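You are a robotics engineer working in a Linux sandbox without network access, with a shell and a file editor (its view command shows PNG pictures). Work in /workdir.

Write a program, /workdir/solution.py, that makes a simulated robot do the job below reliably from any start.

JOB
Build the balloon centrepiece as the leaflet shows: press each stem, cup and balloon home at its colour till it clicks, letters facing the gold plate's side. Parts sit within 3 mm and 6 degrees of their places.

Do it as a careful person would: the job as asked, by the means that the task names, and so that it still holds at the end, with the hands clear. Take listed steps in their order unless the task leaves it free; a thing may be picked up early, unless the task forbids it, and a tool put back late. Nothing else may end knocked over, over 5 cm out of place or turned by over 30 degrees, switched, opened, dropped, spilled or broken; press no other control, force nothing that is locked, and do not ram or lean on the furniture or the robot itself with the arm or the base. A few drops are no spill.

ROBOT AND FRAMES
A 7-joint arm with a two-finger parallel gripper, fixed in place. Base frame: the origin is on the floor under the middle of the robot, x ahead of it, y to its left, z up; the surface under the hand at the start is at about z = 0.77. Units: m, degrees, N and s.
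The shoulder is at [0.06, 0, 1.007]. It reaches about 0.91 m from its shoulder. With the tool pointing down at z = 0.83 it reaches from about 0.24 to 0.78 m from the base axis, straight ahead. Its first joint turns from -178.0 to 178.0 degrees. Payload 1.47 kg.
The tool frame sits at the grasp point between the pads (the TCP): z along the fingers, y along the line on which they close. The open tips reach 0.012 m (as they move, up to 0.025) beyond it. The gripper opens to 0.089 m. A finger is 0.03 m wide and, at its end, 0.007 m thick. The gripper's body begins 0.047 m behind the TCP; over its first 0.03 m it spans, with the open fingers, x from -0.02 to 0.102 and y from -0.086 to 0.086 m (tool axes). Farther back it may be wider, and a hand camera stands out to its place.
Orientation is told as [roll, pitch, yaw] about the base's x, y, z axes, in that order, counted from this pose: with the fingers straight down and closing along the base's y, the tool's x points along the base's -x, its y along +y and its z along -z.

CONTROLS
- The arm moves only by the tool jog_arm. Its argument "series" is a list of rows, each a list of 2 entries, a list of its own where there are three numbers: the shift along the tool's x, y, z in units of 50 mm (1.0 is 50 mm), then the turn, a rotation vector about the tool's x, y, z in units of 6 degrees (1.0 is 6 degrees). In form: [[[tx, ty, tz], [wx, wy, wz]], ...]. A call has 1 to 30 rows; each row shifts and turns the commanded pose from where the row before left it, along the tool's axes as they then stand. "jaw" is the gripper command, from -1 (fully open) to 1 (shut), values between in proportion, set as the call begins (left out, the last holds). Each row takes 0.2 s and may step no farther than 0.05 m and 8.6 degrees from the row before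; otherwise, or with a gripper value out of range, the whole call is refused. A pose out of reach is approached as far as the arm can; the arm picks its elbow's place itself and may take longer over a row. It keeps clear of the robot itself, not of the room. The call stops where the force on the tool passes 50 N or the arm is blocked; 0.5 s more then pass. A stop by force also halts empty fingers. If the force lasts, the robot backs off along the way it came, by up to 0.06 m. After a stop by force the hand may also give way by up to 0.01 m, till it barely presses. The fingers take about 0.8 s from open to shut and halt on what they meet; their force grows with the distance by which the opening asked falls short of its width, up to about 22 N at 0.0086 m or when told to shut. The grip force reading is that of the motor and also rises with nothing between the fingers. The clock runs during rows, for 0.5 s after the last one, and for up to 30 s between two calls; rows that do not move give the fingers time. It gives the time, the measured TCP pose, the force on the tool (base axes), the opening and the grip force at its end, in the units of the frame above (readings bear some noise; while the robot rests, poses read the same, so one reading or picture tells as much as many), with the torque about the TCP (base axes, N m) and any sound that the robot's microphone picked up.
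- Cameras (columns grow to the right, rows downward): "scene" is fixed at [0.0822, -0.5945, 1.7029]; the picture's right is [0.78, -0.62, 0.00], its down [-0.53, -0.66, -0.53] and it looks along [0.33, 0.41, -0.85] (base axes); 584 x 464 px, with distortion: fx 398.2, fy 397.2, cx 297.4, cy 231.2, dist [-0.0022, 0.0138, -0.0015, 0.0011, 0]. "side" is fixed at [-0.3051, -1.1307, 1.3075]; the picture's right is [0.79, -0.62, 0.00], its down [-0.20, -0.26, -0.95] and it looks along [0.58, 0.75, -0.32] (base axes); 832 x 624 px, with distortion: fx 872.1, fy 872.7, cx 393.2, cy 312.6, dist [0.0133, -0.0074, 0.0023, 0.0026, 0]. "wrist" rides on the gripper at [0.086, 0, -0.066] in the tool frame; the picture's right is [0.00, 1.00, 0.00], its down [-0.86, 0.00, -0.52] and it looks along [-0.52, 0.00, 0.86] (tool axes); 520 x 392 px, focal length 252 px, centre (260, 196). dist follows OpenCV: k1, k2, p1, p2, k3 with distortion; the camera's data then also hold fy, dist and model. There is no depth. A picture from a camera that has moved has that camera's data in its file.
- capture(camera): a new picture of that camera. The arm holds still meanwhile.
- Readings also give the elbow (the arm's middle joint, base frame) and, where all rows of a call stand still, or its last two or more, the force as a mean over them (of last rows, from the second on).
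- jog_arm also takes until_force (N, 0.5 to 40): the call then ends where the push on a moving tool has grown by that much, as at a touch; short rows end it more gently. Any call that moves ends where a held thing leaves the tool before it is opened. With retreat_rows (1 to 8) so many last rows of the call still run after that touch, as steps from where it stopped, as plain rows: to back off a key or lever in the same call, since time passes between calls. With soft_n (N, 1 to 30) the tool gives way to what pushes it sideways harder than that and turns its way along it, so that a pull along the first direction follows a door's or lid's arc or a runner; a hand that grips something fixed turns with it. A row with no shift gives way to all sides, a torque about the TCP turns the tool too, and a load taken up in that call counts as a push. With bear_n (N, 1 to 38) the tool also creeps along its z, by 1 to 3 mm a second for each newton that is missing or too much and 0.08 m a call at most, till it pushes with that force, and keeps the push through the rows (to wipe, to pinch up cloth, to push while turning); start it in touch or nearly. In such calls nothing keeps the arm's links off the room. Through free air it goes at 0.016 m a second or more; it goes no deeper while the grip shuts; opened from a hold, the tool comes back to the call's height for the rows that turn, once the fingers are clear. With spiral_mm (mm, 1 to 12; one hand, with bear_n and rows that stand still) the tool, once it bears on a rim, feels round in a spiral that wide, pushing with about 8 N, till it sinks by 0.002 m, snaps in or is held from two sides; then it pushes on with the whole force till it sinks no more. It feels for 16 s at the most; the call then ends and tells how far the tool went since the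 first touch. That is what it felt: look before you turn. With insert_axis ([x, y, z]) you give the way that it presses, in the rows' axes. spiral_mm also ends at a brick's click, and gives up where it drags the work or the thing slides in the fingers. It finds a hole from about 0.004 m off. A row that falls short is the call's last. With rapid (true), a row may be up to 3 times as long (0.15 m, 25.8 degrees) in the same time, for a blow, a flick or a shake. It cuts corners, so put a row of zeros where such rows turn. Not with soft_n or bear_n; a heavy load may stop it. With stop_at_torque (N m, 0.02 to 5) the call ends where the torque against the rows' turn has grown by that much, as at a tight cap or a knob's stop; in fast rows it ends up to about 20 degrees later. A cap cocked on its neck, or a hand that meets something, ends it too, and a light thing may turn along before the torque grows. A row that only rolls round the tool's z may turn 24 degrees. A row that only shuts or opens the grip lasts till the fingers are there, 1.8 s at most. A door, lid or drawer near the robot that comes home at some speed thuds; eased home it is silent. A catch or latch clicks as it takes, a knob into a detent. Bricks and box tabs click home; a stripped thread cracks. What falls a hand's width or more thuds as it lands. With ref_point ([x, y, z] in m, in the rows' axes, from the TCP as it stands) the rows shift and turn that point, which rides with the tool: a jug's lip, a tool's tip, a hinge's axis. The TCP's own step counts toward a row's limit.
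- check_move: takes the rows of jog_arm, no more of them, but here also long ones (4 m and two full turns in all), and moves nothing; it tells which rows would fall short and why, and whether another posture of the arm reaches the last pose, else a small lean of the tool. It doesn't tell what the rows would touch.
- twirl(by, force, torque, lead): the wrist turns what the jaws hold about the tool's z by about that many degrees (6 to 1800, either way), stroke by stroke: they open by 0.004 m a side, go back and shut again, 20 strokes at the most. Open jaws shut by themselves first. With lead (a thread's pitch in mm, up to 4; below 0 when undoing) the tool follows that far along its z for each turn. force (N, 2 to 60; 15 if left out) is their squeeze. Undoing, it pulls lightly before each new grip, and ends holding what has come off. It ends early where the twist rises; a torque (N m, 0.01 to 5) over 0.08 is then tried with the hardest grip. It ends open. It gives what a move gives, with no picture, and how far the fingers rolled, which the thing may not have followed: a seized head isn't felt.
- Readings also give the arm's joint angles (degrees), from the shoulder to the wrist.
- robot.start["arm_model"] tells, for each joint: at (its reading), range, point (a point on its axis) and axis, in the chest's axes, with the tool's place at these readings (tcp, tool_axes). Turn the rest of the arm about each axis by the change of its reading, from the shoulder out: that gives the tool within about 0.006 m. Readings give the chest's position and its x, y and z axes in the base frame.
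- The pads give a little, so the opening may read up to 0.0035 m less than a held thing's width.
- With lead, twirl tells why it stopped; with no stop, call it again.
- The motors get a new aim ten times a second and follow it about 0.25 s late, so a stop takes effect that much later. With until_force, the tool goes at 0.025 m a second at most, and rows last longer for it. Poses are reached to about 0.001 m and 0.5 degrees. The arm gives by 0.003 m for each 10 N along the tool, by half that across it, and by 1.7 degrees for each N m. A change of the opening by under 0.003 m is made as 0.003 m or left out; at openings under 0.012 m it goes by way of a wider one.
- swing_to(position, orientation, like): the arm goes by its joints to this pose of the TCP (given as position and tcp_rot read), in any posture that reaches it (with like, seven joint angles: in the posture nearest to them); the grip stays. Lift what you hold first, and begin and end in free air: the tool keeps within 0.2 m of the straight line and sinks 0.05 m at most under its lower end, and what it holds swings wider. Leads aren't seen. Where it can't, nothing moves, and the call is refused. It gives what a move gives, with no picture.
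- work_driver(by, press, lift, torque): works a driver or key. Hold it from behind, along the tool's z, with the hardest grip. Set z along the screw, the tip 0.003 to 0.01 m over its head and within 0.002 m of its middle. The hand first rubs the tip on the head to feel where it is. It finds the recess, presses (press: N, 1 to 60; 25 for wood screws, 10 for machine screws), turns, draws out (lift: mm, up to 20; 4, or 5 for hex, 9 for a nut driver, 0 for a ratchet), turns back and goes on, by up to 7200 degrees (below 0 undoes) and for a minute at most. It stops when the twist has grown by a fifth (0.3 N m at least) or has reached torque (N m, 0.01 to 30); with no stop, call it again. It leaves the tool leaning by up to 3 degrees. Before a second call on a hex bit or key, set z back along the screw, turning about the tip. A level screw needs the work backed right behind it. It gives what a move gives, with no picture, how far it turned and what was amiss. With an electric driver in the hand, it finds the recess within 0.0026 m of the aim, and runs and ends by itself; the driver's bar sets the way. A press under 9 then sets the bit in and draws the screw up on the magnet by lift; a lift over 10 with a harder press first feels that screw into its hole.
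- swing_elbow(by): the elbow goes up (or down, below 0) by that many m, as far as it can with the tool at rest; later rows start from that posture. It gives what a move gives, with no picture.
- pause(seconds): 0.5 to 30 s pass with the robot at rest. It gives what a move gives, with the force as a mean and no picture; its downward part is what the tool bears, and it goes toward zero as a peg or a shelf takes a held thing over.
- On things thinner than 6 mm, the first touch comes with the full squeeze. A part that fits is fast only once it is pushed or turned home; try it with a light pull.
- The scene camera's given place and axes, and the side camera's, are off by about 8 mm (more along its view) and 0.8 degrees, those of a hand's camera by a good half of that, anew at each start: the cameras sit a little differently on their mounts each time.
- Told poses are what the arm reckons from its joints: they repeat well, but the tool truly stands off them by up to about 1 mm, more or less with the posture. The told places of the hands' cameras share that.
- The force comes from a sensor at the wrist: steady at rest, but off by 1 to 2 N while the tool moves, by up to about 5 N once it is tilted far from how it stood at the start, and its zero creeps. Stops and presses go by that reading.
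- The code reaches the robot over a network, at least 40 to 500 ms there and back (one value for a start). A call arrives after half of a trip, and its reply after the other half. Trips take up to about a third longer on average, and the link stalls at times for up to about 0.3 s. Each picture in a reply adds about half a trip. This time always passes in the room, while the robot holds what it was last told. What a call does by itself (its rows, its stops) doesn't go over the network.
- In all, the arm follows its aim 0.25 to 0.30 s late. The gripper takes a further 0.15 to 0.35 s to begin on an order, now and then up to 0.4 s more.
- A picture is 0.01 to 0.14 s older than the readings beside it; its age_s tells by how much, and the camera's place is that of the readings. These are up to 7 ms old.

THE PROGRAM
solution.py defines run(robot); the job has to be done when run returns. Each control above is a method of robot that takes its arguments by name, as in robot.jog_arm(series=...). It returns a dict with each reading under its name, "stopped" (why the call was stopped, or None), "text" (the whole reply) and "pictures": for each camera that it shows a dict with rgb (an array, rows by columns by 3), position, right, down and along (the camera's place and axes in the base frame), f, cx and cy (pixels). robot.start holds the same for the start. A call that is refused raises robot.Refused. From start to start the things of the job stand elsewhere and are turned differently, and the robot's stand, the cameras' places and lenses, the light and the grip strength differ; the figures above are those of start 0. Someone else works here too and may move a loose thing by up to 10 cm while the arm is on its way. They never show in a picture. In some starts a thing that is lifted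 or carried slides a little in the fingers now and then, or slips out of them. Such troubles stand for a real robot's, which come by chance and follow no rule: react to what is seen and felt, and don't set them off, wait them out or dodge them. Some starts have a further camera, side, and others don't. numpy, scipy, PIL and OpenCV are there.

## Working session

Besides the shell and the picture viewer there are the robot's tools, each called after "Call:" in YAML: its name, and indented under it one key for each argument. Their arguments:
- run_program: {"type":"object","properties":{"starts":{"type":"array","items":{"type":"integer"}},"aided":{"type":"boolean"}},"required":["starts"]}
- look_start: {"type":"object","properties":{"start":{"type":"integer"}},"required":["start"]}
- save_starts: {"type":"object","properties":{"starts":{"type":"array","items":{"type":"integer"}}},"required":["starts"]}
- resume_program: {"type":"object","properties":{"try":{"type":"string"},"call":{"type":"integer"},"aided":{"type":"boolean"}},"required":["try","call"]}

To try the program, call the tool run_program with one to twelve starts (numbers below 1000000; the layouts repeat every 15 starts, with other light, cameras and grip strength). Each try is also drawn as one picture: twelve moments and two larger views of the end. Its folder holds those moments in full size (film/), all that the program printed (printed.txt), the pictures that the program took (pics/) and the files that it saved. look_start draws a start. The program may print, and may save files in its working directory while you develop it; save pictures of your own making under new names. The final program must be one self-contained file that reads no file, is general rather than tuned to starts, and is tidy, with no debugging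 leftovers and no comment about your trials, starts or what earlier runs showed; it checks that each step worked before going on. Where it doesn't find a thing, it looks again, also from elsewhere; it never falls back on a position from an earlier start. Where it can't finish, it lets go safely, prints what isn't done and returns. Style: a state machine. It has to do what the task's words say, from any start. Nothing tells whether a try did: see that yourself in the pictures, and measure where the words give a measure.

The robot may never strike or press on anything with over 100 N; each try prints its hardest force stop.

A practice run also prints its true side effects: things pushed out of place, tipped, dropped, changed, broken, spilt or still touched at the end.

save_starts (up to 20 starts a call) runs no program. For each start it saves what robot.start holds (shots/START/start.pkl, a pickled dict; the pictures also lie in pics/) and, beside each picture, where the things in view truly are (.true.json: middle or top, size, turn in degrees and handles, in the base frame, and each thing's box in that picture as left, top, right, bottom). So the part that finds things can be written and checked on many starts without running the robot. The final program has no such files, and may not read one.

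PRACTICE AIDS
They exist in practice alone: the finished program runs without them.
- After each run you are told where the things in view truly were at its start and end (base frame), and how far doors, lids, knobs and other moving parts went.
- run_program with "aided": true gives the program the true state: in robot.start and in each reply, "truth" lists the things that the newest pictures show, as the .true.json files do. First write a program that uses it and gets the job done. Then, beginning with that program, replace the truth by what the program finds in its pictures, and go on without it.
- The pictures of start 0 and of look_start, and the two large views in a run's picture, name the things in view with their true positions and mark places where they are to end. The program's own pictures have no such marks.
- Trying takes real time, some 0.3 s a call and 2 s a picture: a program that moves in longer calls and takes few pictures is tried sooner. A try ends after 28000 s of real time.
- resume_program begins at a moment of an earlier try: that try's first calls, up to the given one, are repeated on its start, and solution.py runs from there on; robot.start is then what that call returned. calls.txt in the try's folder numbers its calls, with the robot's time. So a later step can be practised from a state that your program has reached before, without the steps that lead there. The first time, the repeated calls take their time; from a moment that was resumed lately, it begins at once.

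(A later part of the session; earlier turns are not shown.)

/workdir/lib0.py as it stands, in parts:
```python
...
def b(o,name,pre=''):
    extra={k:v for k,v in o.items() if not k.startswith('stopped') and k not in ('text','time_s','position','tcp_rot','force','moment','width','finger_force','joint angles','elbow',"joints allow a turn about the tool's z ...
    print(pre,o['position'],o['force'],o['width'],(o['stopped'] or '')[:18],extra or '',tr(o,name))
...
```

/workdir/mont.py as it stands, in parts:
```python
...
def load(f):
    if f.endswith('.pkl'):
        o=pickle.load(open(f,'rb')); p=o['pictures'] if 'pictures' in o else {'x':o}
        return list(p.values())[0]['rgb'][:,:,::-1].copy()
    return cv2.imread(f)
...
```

View /workdir/tmp/a.png

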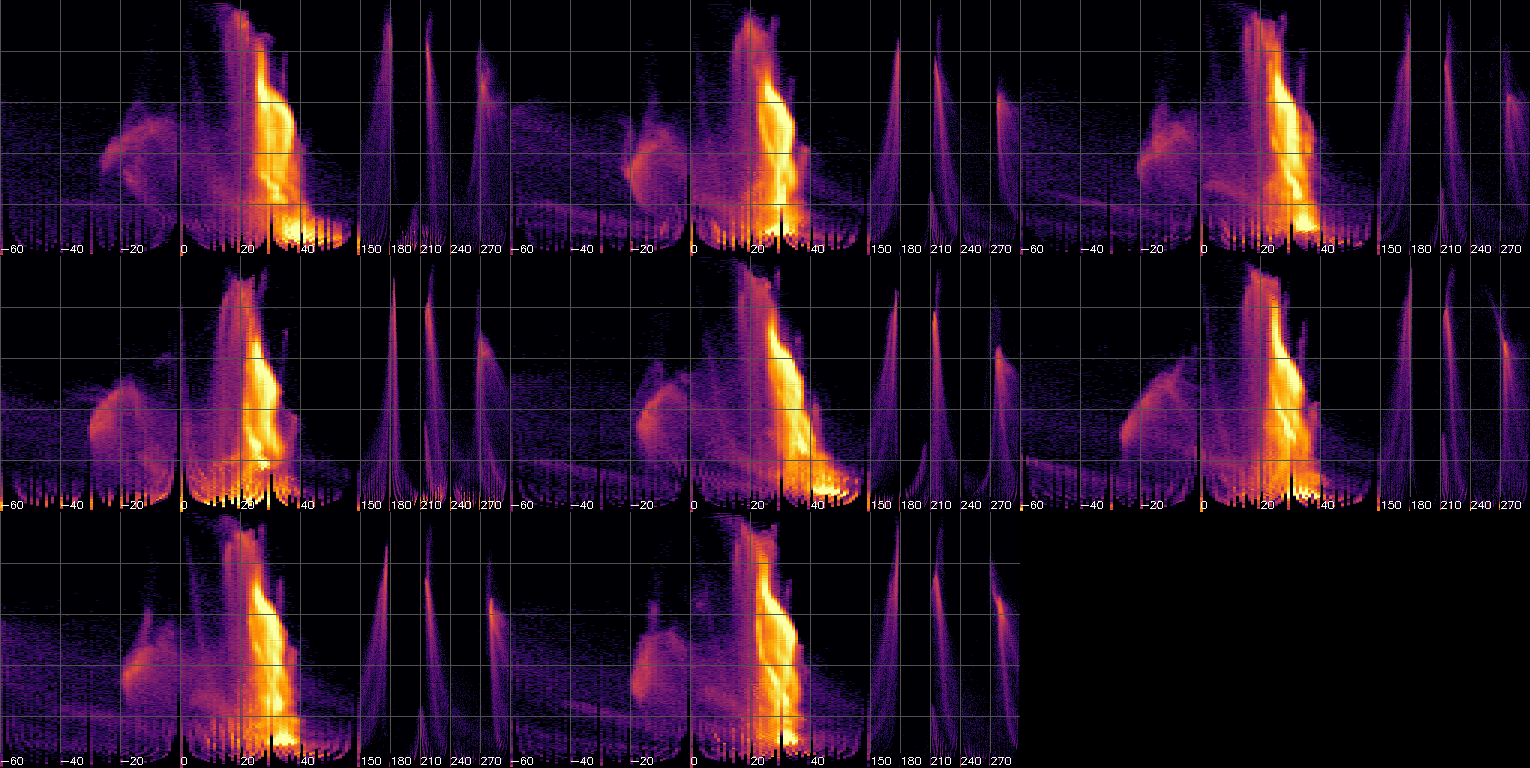

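```bash
cd /workdir; ls; cat lib0.py
```

```text
__pycache__
cal0.py
colstat.py
he0.npy
lib0.py
mont.py
ortho.py
pics
runs
shots
solution.py
start0
tmp
import numpy as np, pickle
from scipy.spatial.transform import Rotation as Rot
R0 = np.diag([-1.0, 1.0, -1.0])
def rot_of(rpy): return Rot.from_euler('xyz', rpy, degrees=True).as_matrix() @ R0
def rpy_of(R): return Rot.from_matrix(R @ R0.T).as_euler('xyz', degrees=True)
def unit(v):
    v=np.asarray(v,float); return v/np.linalg.norm(v)
class Arm:
    def __init__(s, robot):
        s.r=robot; s.take(robot.start); s.pc=s.p.copy(); s.Rc=s.R.copy(); s.n=0
    def take(s,o):
        s.o=o; s.p=np.array(o['position']); s.R=rot_of(o['tcp_rot']); return o
    def rows(s,p,R,step=0.045,ang=8.0):
        p0,Ra=s.p,s.R
        rv=Rot.from_matrix(Ra.T@R).as_rotvec()
        n=int(max(1,np.ceil(np.linalg.norm(p-p0)/step),np.ceil(np.degrees(np.linalg.norm(rv))/ang)))
        rows=[];Rk=Ra
        for k in range(n):
            rows.append([list(Rk.T@(p-p0)/n/0.05), list(np.degrees(rv)/n/6)])
            Rk=Rk@Rot.from_rotvec(rv/n).as_matrix()
        return rows
    def go(s,p,R=None,step=0.045,**kw):
        p=np.array(p,float); R=s.R if R is None else R
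        rows=s.rows(p,R,step)
        while rows:
            o=s.take(s.r.jog_arm(series=rows[:30],**kw)); rows=rows[30:]
            if o['stopped']: print('stopped',o['stopped']); break
        print('go err',np.round((s.p-p)*1000,1),np.round(np.degrees(Rot.from_matrix(s.R@R.T).as_rotvec()),2),o['joint angles'],list(o.get('pictures',{})))
        return o
    def shot(s,name,cam='wrist'):
        o=s.r.capture(camera=cam)
        pickle.dump(o,open(name+'.pkl','wb'))
        return o
def look_R(along,right):
    # tool rotation for which the wrist camera looks along `along`, picture right = `right`
    a=unit(along); y=unit(np.array(right)-a*np.dot(a,right)); d=np.cross(a,y)
    C=np.array([[0,1,0],[-0.8559,0,-0.5172],[-0.5172,0,0.8559]]).T
    return np.column_stack([y,d,a])@C.T
CAM=np.array([0.086,0,-0.066])

def skew(a): return np.array([[0,-a[2],a[1]],[a[2],0,-a[0]],[-a[1],a[0],0]])
class Kin:
    def __init__(s,start):
        m=start['arm_model']; c=np.array(start['chest position'])
        s.q0=np.radians(m['at']); s.lim=np.radians(m['range'])
        s.pt=np.array(m['point'])+c; s.ax=np.array([unit(a) for a in m['axis']])
        s.tcp=np.array(m['tcp'])+c
        u,_,v=np.linalg.svd(np.array(m['tool_axes']).T); s.Rt=u@v
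        s.K=[skew(a) for a in s.ax]
    def fk(s,q):
        R=np.eye(3);t=np.zeros(3);P=[];A=[]
        for i in range(7):
            P.append(R@s.pt[i]+t);A.append(R@s.ax[i])
            d=q[i]-s.q0[i];K=s.K[i]
            Ri=np.eye(3)+np.sin(d)*K+(1-np.cos(d))*K@K
            t=R@(s.pt[i]-Ri@s.pt[i])+t;R=R@Ri
        return R@s.tcp+t,R@s.Rt,np.array(P),np.array(A)
    def ik(s,p,R,q,n=100):
        q=q.copy()
        for it in range(n):
            pp,RR,P,A=s.fk(q)
            e=np.r_[p-pp,0.3*Rot.from_matrix(R@RR.T).as_rotvec()]
            if np.linalg.norm(e)<1e-4: return q
            J=np.vstack([np.cross(A,pp-P).T,0.3*A.T])
            dq=J.T@np.linalg.solve(J@J.T+1e-4*np.eye(6),e)
            dq*=min(1,0.3/np.abs(dq).max())
            q=np.clip(q+dq,s.lim[:,0]+.05,s.lim[:,1]-.05)
        return None
    def solve(s,p,R):
        best=None
        az=np.arctan2(p[1],p[0]-0.06)
        for j7 in (-2,0,2):
            q=s.ik(p,R,np.array([az,0,0,1.9,0,1.2,j7]))
            if q is not None:
                c=q[2]**2+q[4]**2+0.1*q[6]**2
                if best is None or c<best[0]: best=(c,q)
        return None if best is None else best[1]
def swing(a,p,R):
    k=Kin(a.r.start) if not hasattr(a,'k') else a.k
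    a.k=k
    q=k.solve(np.array(p,float),R)
    o=a.take(a.r.swing_to(position=list(map(float,p)),orientation=list(rpy_of(R)),like=list(np.degrees(q))))
    print('swing',np.round(np.degrees(q)),o['joint angles'],np.round((a.p-p)*1000,1),o['time_s'],o['stopped'])
    return o
def truth(o,name):
    for t in o['truth']:
        if t['name']==name: return t
Z=np.array([0,0,1.0]); STILL=[[0,0,0],[0,0,0]]
def brief(o):
    extra={k:v for k,v in o.items() if k not in ('stopped','text','time_s','position','tcp_rot','force','moment','width','finger_force','joint angles','elbow',"joints allow a turn about the tool's z of",'chest position','chest axes','truth','pictures')}
    return f"t{o['time_s']} p{o['position']} r{o['tcp_rot']} F{o['force']} M{o['moment']} w{o['width']} g{o['finger_force']} {o['stopped']} {extra}"
def tr(o,name):
    t=truth(o,name); return None if t is None else (t['centre'],t['yaw'],t['tilt'])
def jaw(a,w):
    j=1 if w<=0 else float(np.clip(1-2*w/0.0889,-1,1))
    return a.take(a.r.jog_arm(series=[STILL],jaw=j))
def shift(a,d,n=1,**kw):
    return a.take(a.r.jog_arm(series=[[list(a.R.T@np.array(d)/n/0.05),[0,0,0]]]*n,**kw))
def go(a,p,R=None,**kw):
    p=np.array(p,float); R=a.R if R is None else R
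    o=a.take(a.r.jog_arm(series=a.rows(p,R,0.02,6)+[STILL]*2,**kw))
    return o
def b(o,name,pre=''):
    extra={k:v for k,v in o.items() if not k.startswith('stopped') and k not in ('text','time_s','position','tcp_rot','force','moment','width','finger_force','joint angles','elbow',"joints allow a turn about the tool's z of",'chest position','chest axes','truth','pictures','mean force')}
    print(pre,o['position'],o['force'],o['width'],(o['stopped'] or '')[:18],extra or '',tr(o,name))
def goto(a,p,R=None,**kw):
    p=np.array(p,float); R=a.R if R is None else R
    go(a,p,R,**kw)
    for i in range(2):
        if np.linalg.norm(a.p-p)>0.0004: go(a,p,R)
    return a.o
class Shots:
    def __init__(s,a): s.a=a; s.n=0
    def __call__(s,tag='a',cam='wrist'):
        a=s.a; o=a.r.capture(camera=cam); o['pose']=(a.p,a.R,a.o['width'],a.o['joint angles'])
        pickle.dump(o,open(f'{tag}{s.n:02d}.pkl','wb')); s.n+=1; return o
W0=np.array([0.5044,-0.0770,0.8035]); ex0=np.array([np.cos(np.radians(-86.19)),np.sin(np.radians(-86.19)),0])
hole=lambda k: W0+ex0*(k-2)*0.078
```

```bash
cd /workdir; cat cal0.py; cat mont.py; cat solution.py; ls runs; ls runs/012_start2; python3 -c "
import pickle
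d=pickle.load(open('shots/0/start.pkl','rb'))
for k,v in d.items():
    if k=='pictures':
        for c,p in v.items(): print(c,{a:(b.shape if a=='rgb' else b) for a,b in p.items()})
    else: print(k,v)
"
```

```text
import pickle,glob,cv2,numpy as np
from lib0 import *
from scipy.optimize import least_squares
COL=['pink','orange','teal','purple','blue']
def masks(rgb):
    h=cv2.cvtColor(rgb.astype(np.float32)/255,cv2.COLOR_RGB2HSV); H,S,V=h[...,0],h[...,1],h[...,2]
    return dict(pink=(H>310)&(H<355)&(S>.2)&(V>.2),orange=(H>8)&(H<27)&(S>.6),teal=(H>160)&(H<195)&(S>.3),purple=(H>255)&(H<300)&(S>.3),blue=(H>200)&(H<235)&(S>.35))
def cam(pic,he):
    C=np.column_stack([pic['right'],pic['down'],pic['along']]); u,_,v=np.linalg.svd(C); C=u@v
    return pic['position']+C@he[:3], C@Rot.from_rotvec(he[3:6]).as_matrix()
def proj(pic,he,X):
    p,C=cam(pic,he); Y=(np.atleast_2d(X)-p)@C
    return Y[:,:2]/Y[:,2:]*pic['f']+[pic['cx'],pic['cy']]
def onplane(pic,he,uv,z):
    p,C=cam(pic,he); d=np.c_[(uv-[pic['cx'],pic['cy']])/pic['f'],np.ones(len(uv))]@C.T
    return p+d*((z-p[2])/d[:,2])[:,None]
if __name__=='__main__':
    obs=[]
    W=np.array([0.504,-0.076,0.804]); ex=np.array([np.cos(np.radians(-86)),np.sin(np.radians(-86)),0])
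    for f in sorted(glob.glob('runs/004_start0/[wbs]*.pkl')):
        o=pickle.load(open(f,'rb')); pic=o['pictures']['wrist']; M=masks(pic['rgb'])
        if f.endswith('w00.pkl'):
            p,R=o['pose'][:2]; print(R.T@(pic['position']-p), R.T@pic['along'],R.T@pic['right'],pic['f'])
        for k,c in enumerate(COL):
            uv=proj(pic,np.zeros(6),W+ex*(k-2)*0.076)[0]
            for cn in cv2.findContours(M[c].astype(np.uint8),cv2.RETR_EXTERNAL,cv2.CHAIN_APPROX_NONE)[0]:
                cn=cn[:,0].astype(float)
                if len(cn)<20 or np.linalg.norm(cn.mean(0)-uv)>14: continue
                X=onplane(pic,np.zeros(6),cn,0.804)[:,:2]
                A=np.c_[2*X,np.ones(len(X))]; s=np.linalg.lstsq(A,(X**2).sum(1),rcond=None)[0]
                r=np.linalg.norm(X-s[:2],axis=1)
                if r.std()<0.0008 and r.mean()>0.008: obs.append((pic,k,proj(pic,np.zeros(6),np.r_[s[:2],0.804])[0],r.mean(),f))
    print(len(obs),np.mean([o[3] for o in obs]))
    def res(x):
        e=np.array([np.cos(x[9]),np.sin(x[9]),0])
        return np.concatenate([proj(dict(pic,f=pic['f']*(1+x[11]*F)),x[:6],x[6:9]+e*(k-2)*x[10])[0]-uv for pic,k,uv,r,f in obs])
    for F in (1,0):
        s=least_squares(res,np.r_[np.zeros(6),W,np.radians(-86),0.076,0],x_scale='jac')
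        x=s.x; print('he mm',x[:3]*1000,'deg',np.degrees(x[3:6]),x[6:9],np.degrees(x[9]),x[10:],'rms',s.fun.std())
        print(np.sqrt(np.diag(np.linalg.pinv(s.jac.T@s.jac)))*s.fun.std()*1000)
    r=s.fun.reshape(-1,2)
    for f in sorted(set(o[4] for o in obs)):
        i=[k for k,o in enumerate(obs) if o[4]==f]; print(f[-7:],len(i),r[i].mean(0).round(2),r[i].std(0).round(2))
    np.save('he0.npy',x[:6])
import sys,pickle,cv2,numpy as np,glob
def load(f):
    if f.endswith('.pkl'):
        o=pickle.load(open(f,'rb')); p=o['pictures'] if 'pictures' in o else {'x':o}
        return list(p.values())[0]['rgb'][:,:,::-1].copy()
    return cv2.imread(f)
def mont(ims,cols,out='tmp/a.png',scale=1.0):
    h=max(i.shape[0] for i in ims); w=max(i.shape[1] for i in ims)
    rows=-(-len(ims)//cols); M=np.zeros((rows*h,cols*w,3),np.uint8)
    for k,i in enumerate(ims): M[k//cols*h:k//cols*h+i.shape[0],k%cols*w:k%cols*w+i.shape[1]]=i
    if scale!=1: M=cv2.resize(M,None,fx=scale,fy=scale,interpolation=cv2.INTER_AREA if scale<1 else cv2.INTER_CUBIC)
    cv2.imwrite(out,M)
if __name__=='__main__':
    cols=int(sys.argv[1]); sc=float(sys.argv[2]); ims=[]
    for f in sys.argv[3:]:
        i=load(f); cv2.putText(i,f.split('/')[-1][:-4],(3,14),0,0.5,(0,0,255),1); ims.append(i)
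    mont(ims,cols,scale=sc)
import sys; sys.path.insert(0,'/workdir')
from lib0 import *
def run(robot):
    a=Arm(robot); shot=Shots(a); k=Kin(robot.start)
    T={t['name']:t for t in robot.start['truth']}
    def sw(p,R):
        q=k.solve(np.array(p,float),R)
        if q is None: return False
        try: a.take(robot.swing_to(position=list(map(float,p)),orientation=list(rpy_of(R)),like=list(np.degrees(q))))
        except robot.Refused as e: print('refused',e); return False
        return True
    def view(tag,tgt,dist,yaw,pitch):
        R=rot_of([0,pitch,yaw]); d=unit([-0.40,0,0.92])
        p=np.array(tgt)-R@d*dist-R@CAM
        if sw(p,R):
            o=shot(tag); T.update({t['name']:t for t in o['truth']})
    go(a,[min(a.p[0],0.42),a.p[1],1.12])
    R=rot_of([0,38,180])
    for y in (0.33,0.1,-0.13,-0.36):
        if sw(np.array([0.45,y,1.22])-R@CAM,R): o=shot('h'); T.update({t['name']:t for t in o['truth']})
    W=np.array(T['balloon weight']['centre'])+Z*0.017
    for d,yaw,pitch in ((0.3,180,45),(0.27,180,20),(0.32,100,25),(0.32,90,-5),(0.32,260,25),(0.32,270,-5)): view('w',W,d,yaw,pitch)
    S=np.array(T['purple balloon stem']['centre']); y=np.radians(T['purple balloon stem']['yaw']); S=S-0.05*np.array([-np.sin(y),np.cos(y),0]); S[2]=0.78
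    view('s',S,0.33,180,28); view('s',S+[0,-0.02,0],0.33,270,0); view('s',S,0.33,200,50)
    sw([0.4,0,1.12],rot_of([0,20,180]))
    P=np.array([t['centre'] for n,t in T.items() if 'foil' in n]); B=(P.min(0)+P.max(0))/2; B[2]=0.79
    view('b',B,0.38,170,32); view('b',B,0.38,120,45); view('b',B+[0.05,0,0],0.35,180,55); view('b',B-[0.05,0,0],0.35,90,5)
    pickle.dump(T,open('T.pkl','wb')); pickle.dump(robot.start,open('start.pkl','wb'))
002_start0
003_start0
004_start0
005_start0
006_start0
007_start0
008_start0
009_start0
010_start0
011_start0
012_start1
012_start10
012_start12
012_start14
012_start2
012_start4
012_start6
012_start8
T.pkl
b13.pkl
b14.pkl
b15.pkl
b16.pkl
calls.txt
film
film.png
h00.pkl
h01.pkl
h02.pkl
h03.pkl
pics
printed.txt
s10.pkl
s11.pkl
s12.pkl
solution.py
start.pkl
w04.pkl
w05.pkl
w06.pkl
w07.pkl
w08.pkl
w09.pkl
stopped None
text time_s: 0.0
position: [0.4118, 0.2784, 1.1172]
tcp_rot: [0.0, 0.0, 0.0]
force: [0.0, 0.0, 0.0]
moment: [0.0, 0.0, 0.0]
width: 0.0889
finger_force: 0.0
joint angles: [37.9, -5.0, 0.4, 97.8, 0.0, 87.2, -141.7]
elbow: [0.0807, 0.0169, 1.3029]
chest position: [-0.0001, -0.0, 1.0071]
chest axes: [[1.0, 0.0, 0.0], [0.0, 1.0, 0.0], [0.0, 0.0, 1.0]]
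time_s 0.0
position [0.4118, 0.2784, 1.1172]
tcp_rot [0.0, 0.0, 0.0]
force [0.0, 0.0, 0.0]
moment [0.0, 0.0, 0.0]
width 0.0889
finger_force 0.0
joint angles [37.9, -5.0, 0.4, 97.8, 0.0, 87.2, -141.7]
elbow [0.0807, 0.0169, 1.3029]
chest position [-0.0001, -0.0, 1.0071]
chest axes [[1.0, 0.0, 0.0], [0.0, 1.0, 0.0], [0.0, 0.0, 1.0]]
scene {'position': array([ 0.0822, -0.5945,  1.7029]), 'right': array([ 0.7813, -0.6241,  0.    ]), 'down': array([-0.5296, -0.6629, -0.5292]), 'along': array([ 0.3303,  0.4135, -0.8485]), 'f': 398.2, 'cx': 297.4, 'cy': 231.2, 'fy': 397.2, 'dist': array([-0.0022,  0.0138, -0.0015,  0.0011,  0.    ]), 'model': 'radial', 'age_s': 0.115, 'rgb': (464, 584, 3)}
wrist {'position': array([0.3257, 0.278 , 1.183 ]), 'right': array([ 4.e-04,  1.e+00, -2.e-03]), 'down': array([8.559e-01, 7.000e-04, 5.172e-01]), 'along': array([ 0.5172, -0.0019, -0.8559]), 'f': 251.8, 'cx': 260.0, 'cy': 196.0, 'age_s': 0.025, 'rgb': (392, 520, 3)}
side {'position': array([-0.3051, -1.1307,  1.3075]), 'right': array([ 0.7884, -0.6152,  0.    ]), 'down': array([-0.1996, -0.2558, -0.9459]), 'along': array([ 0.5819,  0.7457, -0.3245]), 'f': 872.1, 'cx': 393.2, 'cy': 312.6, 'fy': 872.7, 'dist': array([ 0.0133, -0.0074,  0.0023,  0.0026,  0.    ]), 'model': 'radial', 'age_s': 0.102, 'rgb': (624, 832, 3)}
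arm_model {'at': [37.9, -4.99, 0.44, 97.83, 0.03, 87.18, -141.67], 'range': [[-175.0, 175.0], [-116.0, 118.0], [-175.0, 175.0], [-3.0, 181.0], [-175.0, 175.0], [-95.0, 178.0], [-175.0, 175.0]], 'point': [[0.06, 0.0, 0.0], [0.06, 0.0, 0.0], [0.0399, -0.0157, 0.2919], [0.0809, 0.0168, 0.2965], [0.3522, 0.2314, 0.3569], [0.3522, 0.2314, 0.3569], [0.4118, 0.2785, 0.2599]], 'axis': [[0.0, 0.0, 1.0], [-0.6143, 0.7891, 0.0], [-0.0687, -0.0535, 0.9962], [-0.6203, 0.7844, -0.0007], [0.7834, 0.6195, -0.0494], [-0.6203, 0.7844, -0.0002], [-0.0001, -0.0003, -1.0]], 'slides': [False, False, False, False, False, False, False], 'tcp': [0.4118, 0.2784, 0.1101], 'tool_axes': [[-1.0, -0.0001, 0.0001], [-0.0001, 1.0, -0.0003], [-0.0001, -0.0003, -1.0]]}
```

View /workdir/start0/pics/000_scene.png

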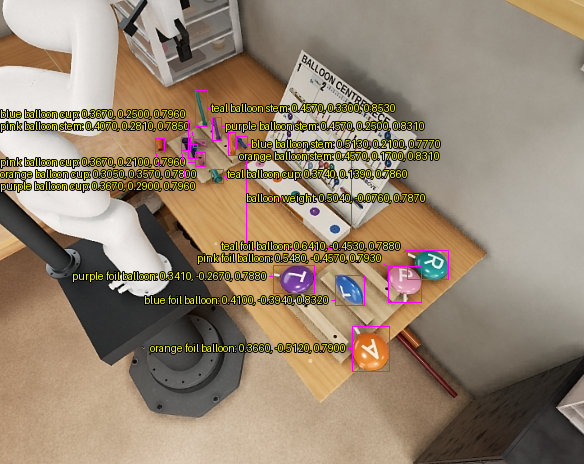

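```bash
cd /workdir; python3 mont.py 3 1 runs/012_start2/h0*.pkl runs/012_start2/s1*.pkl runs/012_start2/b1[34].pkl; python3 - <<'E'
import pickle
T=pickle.load(open('runs/012_start2/T.pkl','rb'))
for n,t in T.items(): print(n,{k:v for k,v in t.items() if k!='name'})
E
```

```text
balloon weight {'centre': [0.658, 0.016, 0.787], 'size': [0.36, 0.072, 0.034], 'yaw': -76.0, 'tilt': 0, 'foot_top_z': [0.77, 0.804]}
pink balloon stem {'centre': [0.622, 0.404, 0.785], 'size': [0.015, 0.015, 0.055], 'yaw': 168.0, 'tilt': 94, 'foot_top_z': [0.774, 0.796]}
orange balloon stem {'centre': [0.657, 0.27, 0.831], 'size': [0.015, 0.015, 0.1], 'yaw': -90.0, 'tilt': 0, 'foot_top_z': [0.781, 0.881]}
teal balloon stem {'centre': [0.657, 0.43, 0.853], 'size': [0.015, 0.015, 0.145], 'yaw': -90.0, 'tilt': 0, 'foot_top_z': [0.781, 0.926]}
purple balloon stem {'centre': [0.657, 0.35, 0.831], 'size': [0.015, 0.015, 0.1], 'yaw': -90.0, 'tilt': 0, 'foot_top_z': [0.781, 0.881]}
blue balloon stem {'centre': [0.605, 0.275, 0.785], 'size': [0.015, 0.015, 0.055], 'yaw': -141.0, 'tilt': 94, 'foot_top_z': [0.774, 0.796]}
pink balloon cup {'centre': [0.532, 0.308, 0.788], 'size': [0.029, 0.029, 0.036], 'yaw': 157.0, 'tilt': 81, 'foot_top_z': [0.767, 0.81]}
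orange balloon cup {'centre': [0.549, 0.447, 0.786], 'size': [0.029, 0.029, 0.036], 'yaw': -16.0, 'tilt': 90, 'foot_top_z': [0.767, 0.805]}
teal balloon cup {'centre': [0.565, 0.216, 0.78], 'size': [0.029, 0.029, 0.036], 'yaw': -90.0, 'tilt': 81, 'foot_top_z': [0.759, 0.802]}
purple balloon cup {'centre': [0.522, 0.388, 0.785], 'size': [0.029, 0.029, 0.036], 'yaw': -152.0, 'tilt': 68, 'foot_top_z': [0.764, 0.805]}
blue balloon cup {'centre': [0.567, 0.35, 0.796], 'size': [0.029, 0.029, 0.036], 'yaw': -90.0, 'tilt': 0, 'foot_top_z': [0.778, 0.814]}
pink foil balloon {'centre': [0.689, -0.243, 0.832], 'size': [0.084, 0.036, 0.108], 'yaw': -89.0, 'tilt': 8, 'foot_top_z': [0.773, 0.891]}
orange foil balloon {'centre': [0.506, -0.348, 0.832], 'size': [0.084, 0.036, 0.108], 'yaw': -89.0, 'tilt': 0, 'foot_top_z': [0.778, 0.886]}
teal foil balloon {'centre': [0.824, -0.389, 0.788], 'size': [0.084, 0.036, 0.108], 'yaw': 15.0, 'tilt': 90, 'foot_top_z': [0.77, 0.806]}
purple foil balloon {'centre': [0.505, -0.248, 0.832], 'size': [0.084, 0.036, 0.108], 'yaw': -89.0, 'tilt': 0, 'foot_top_z': [0.778, 0.886]}
blue foil balloon {'centre': [0.655, -0.254, 0.821], 'size': [0.084, 0.036, 0.108], 'yaw': -62.0, 'tilt': 105, 'foot_top_z': [0.765, 0.878]}
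```

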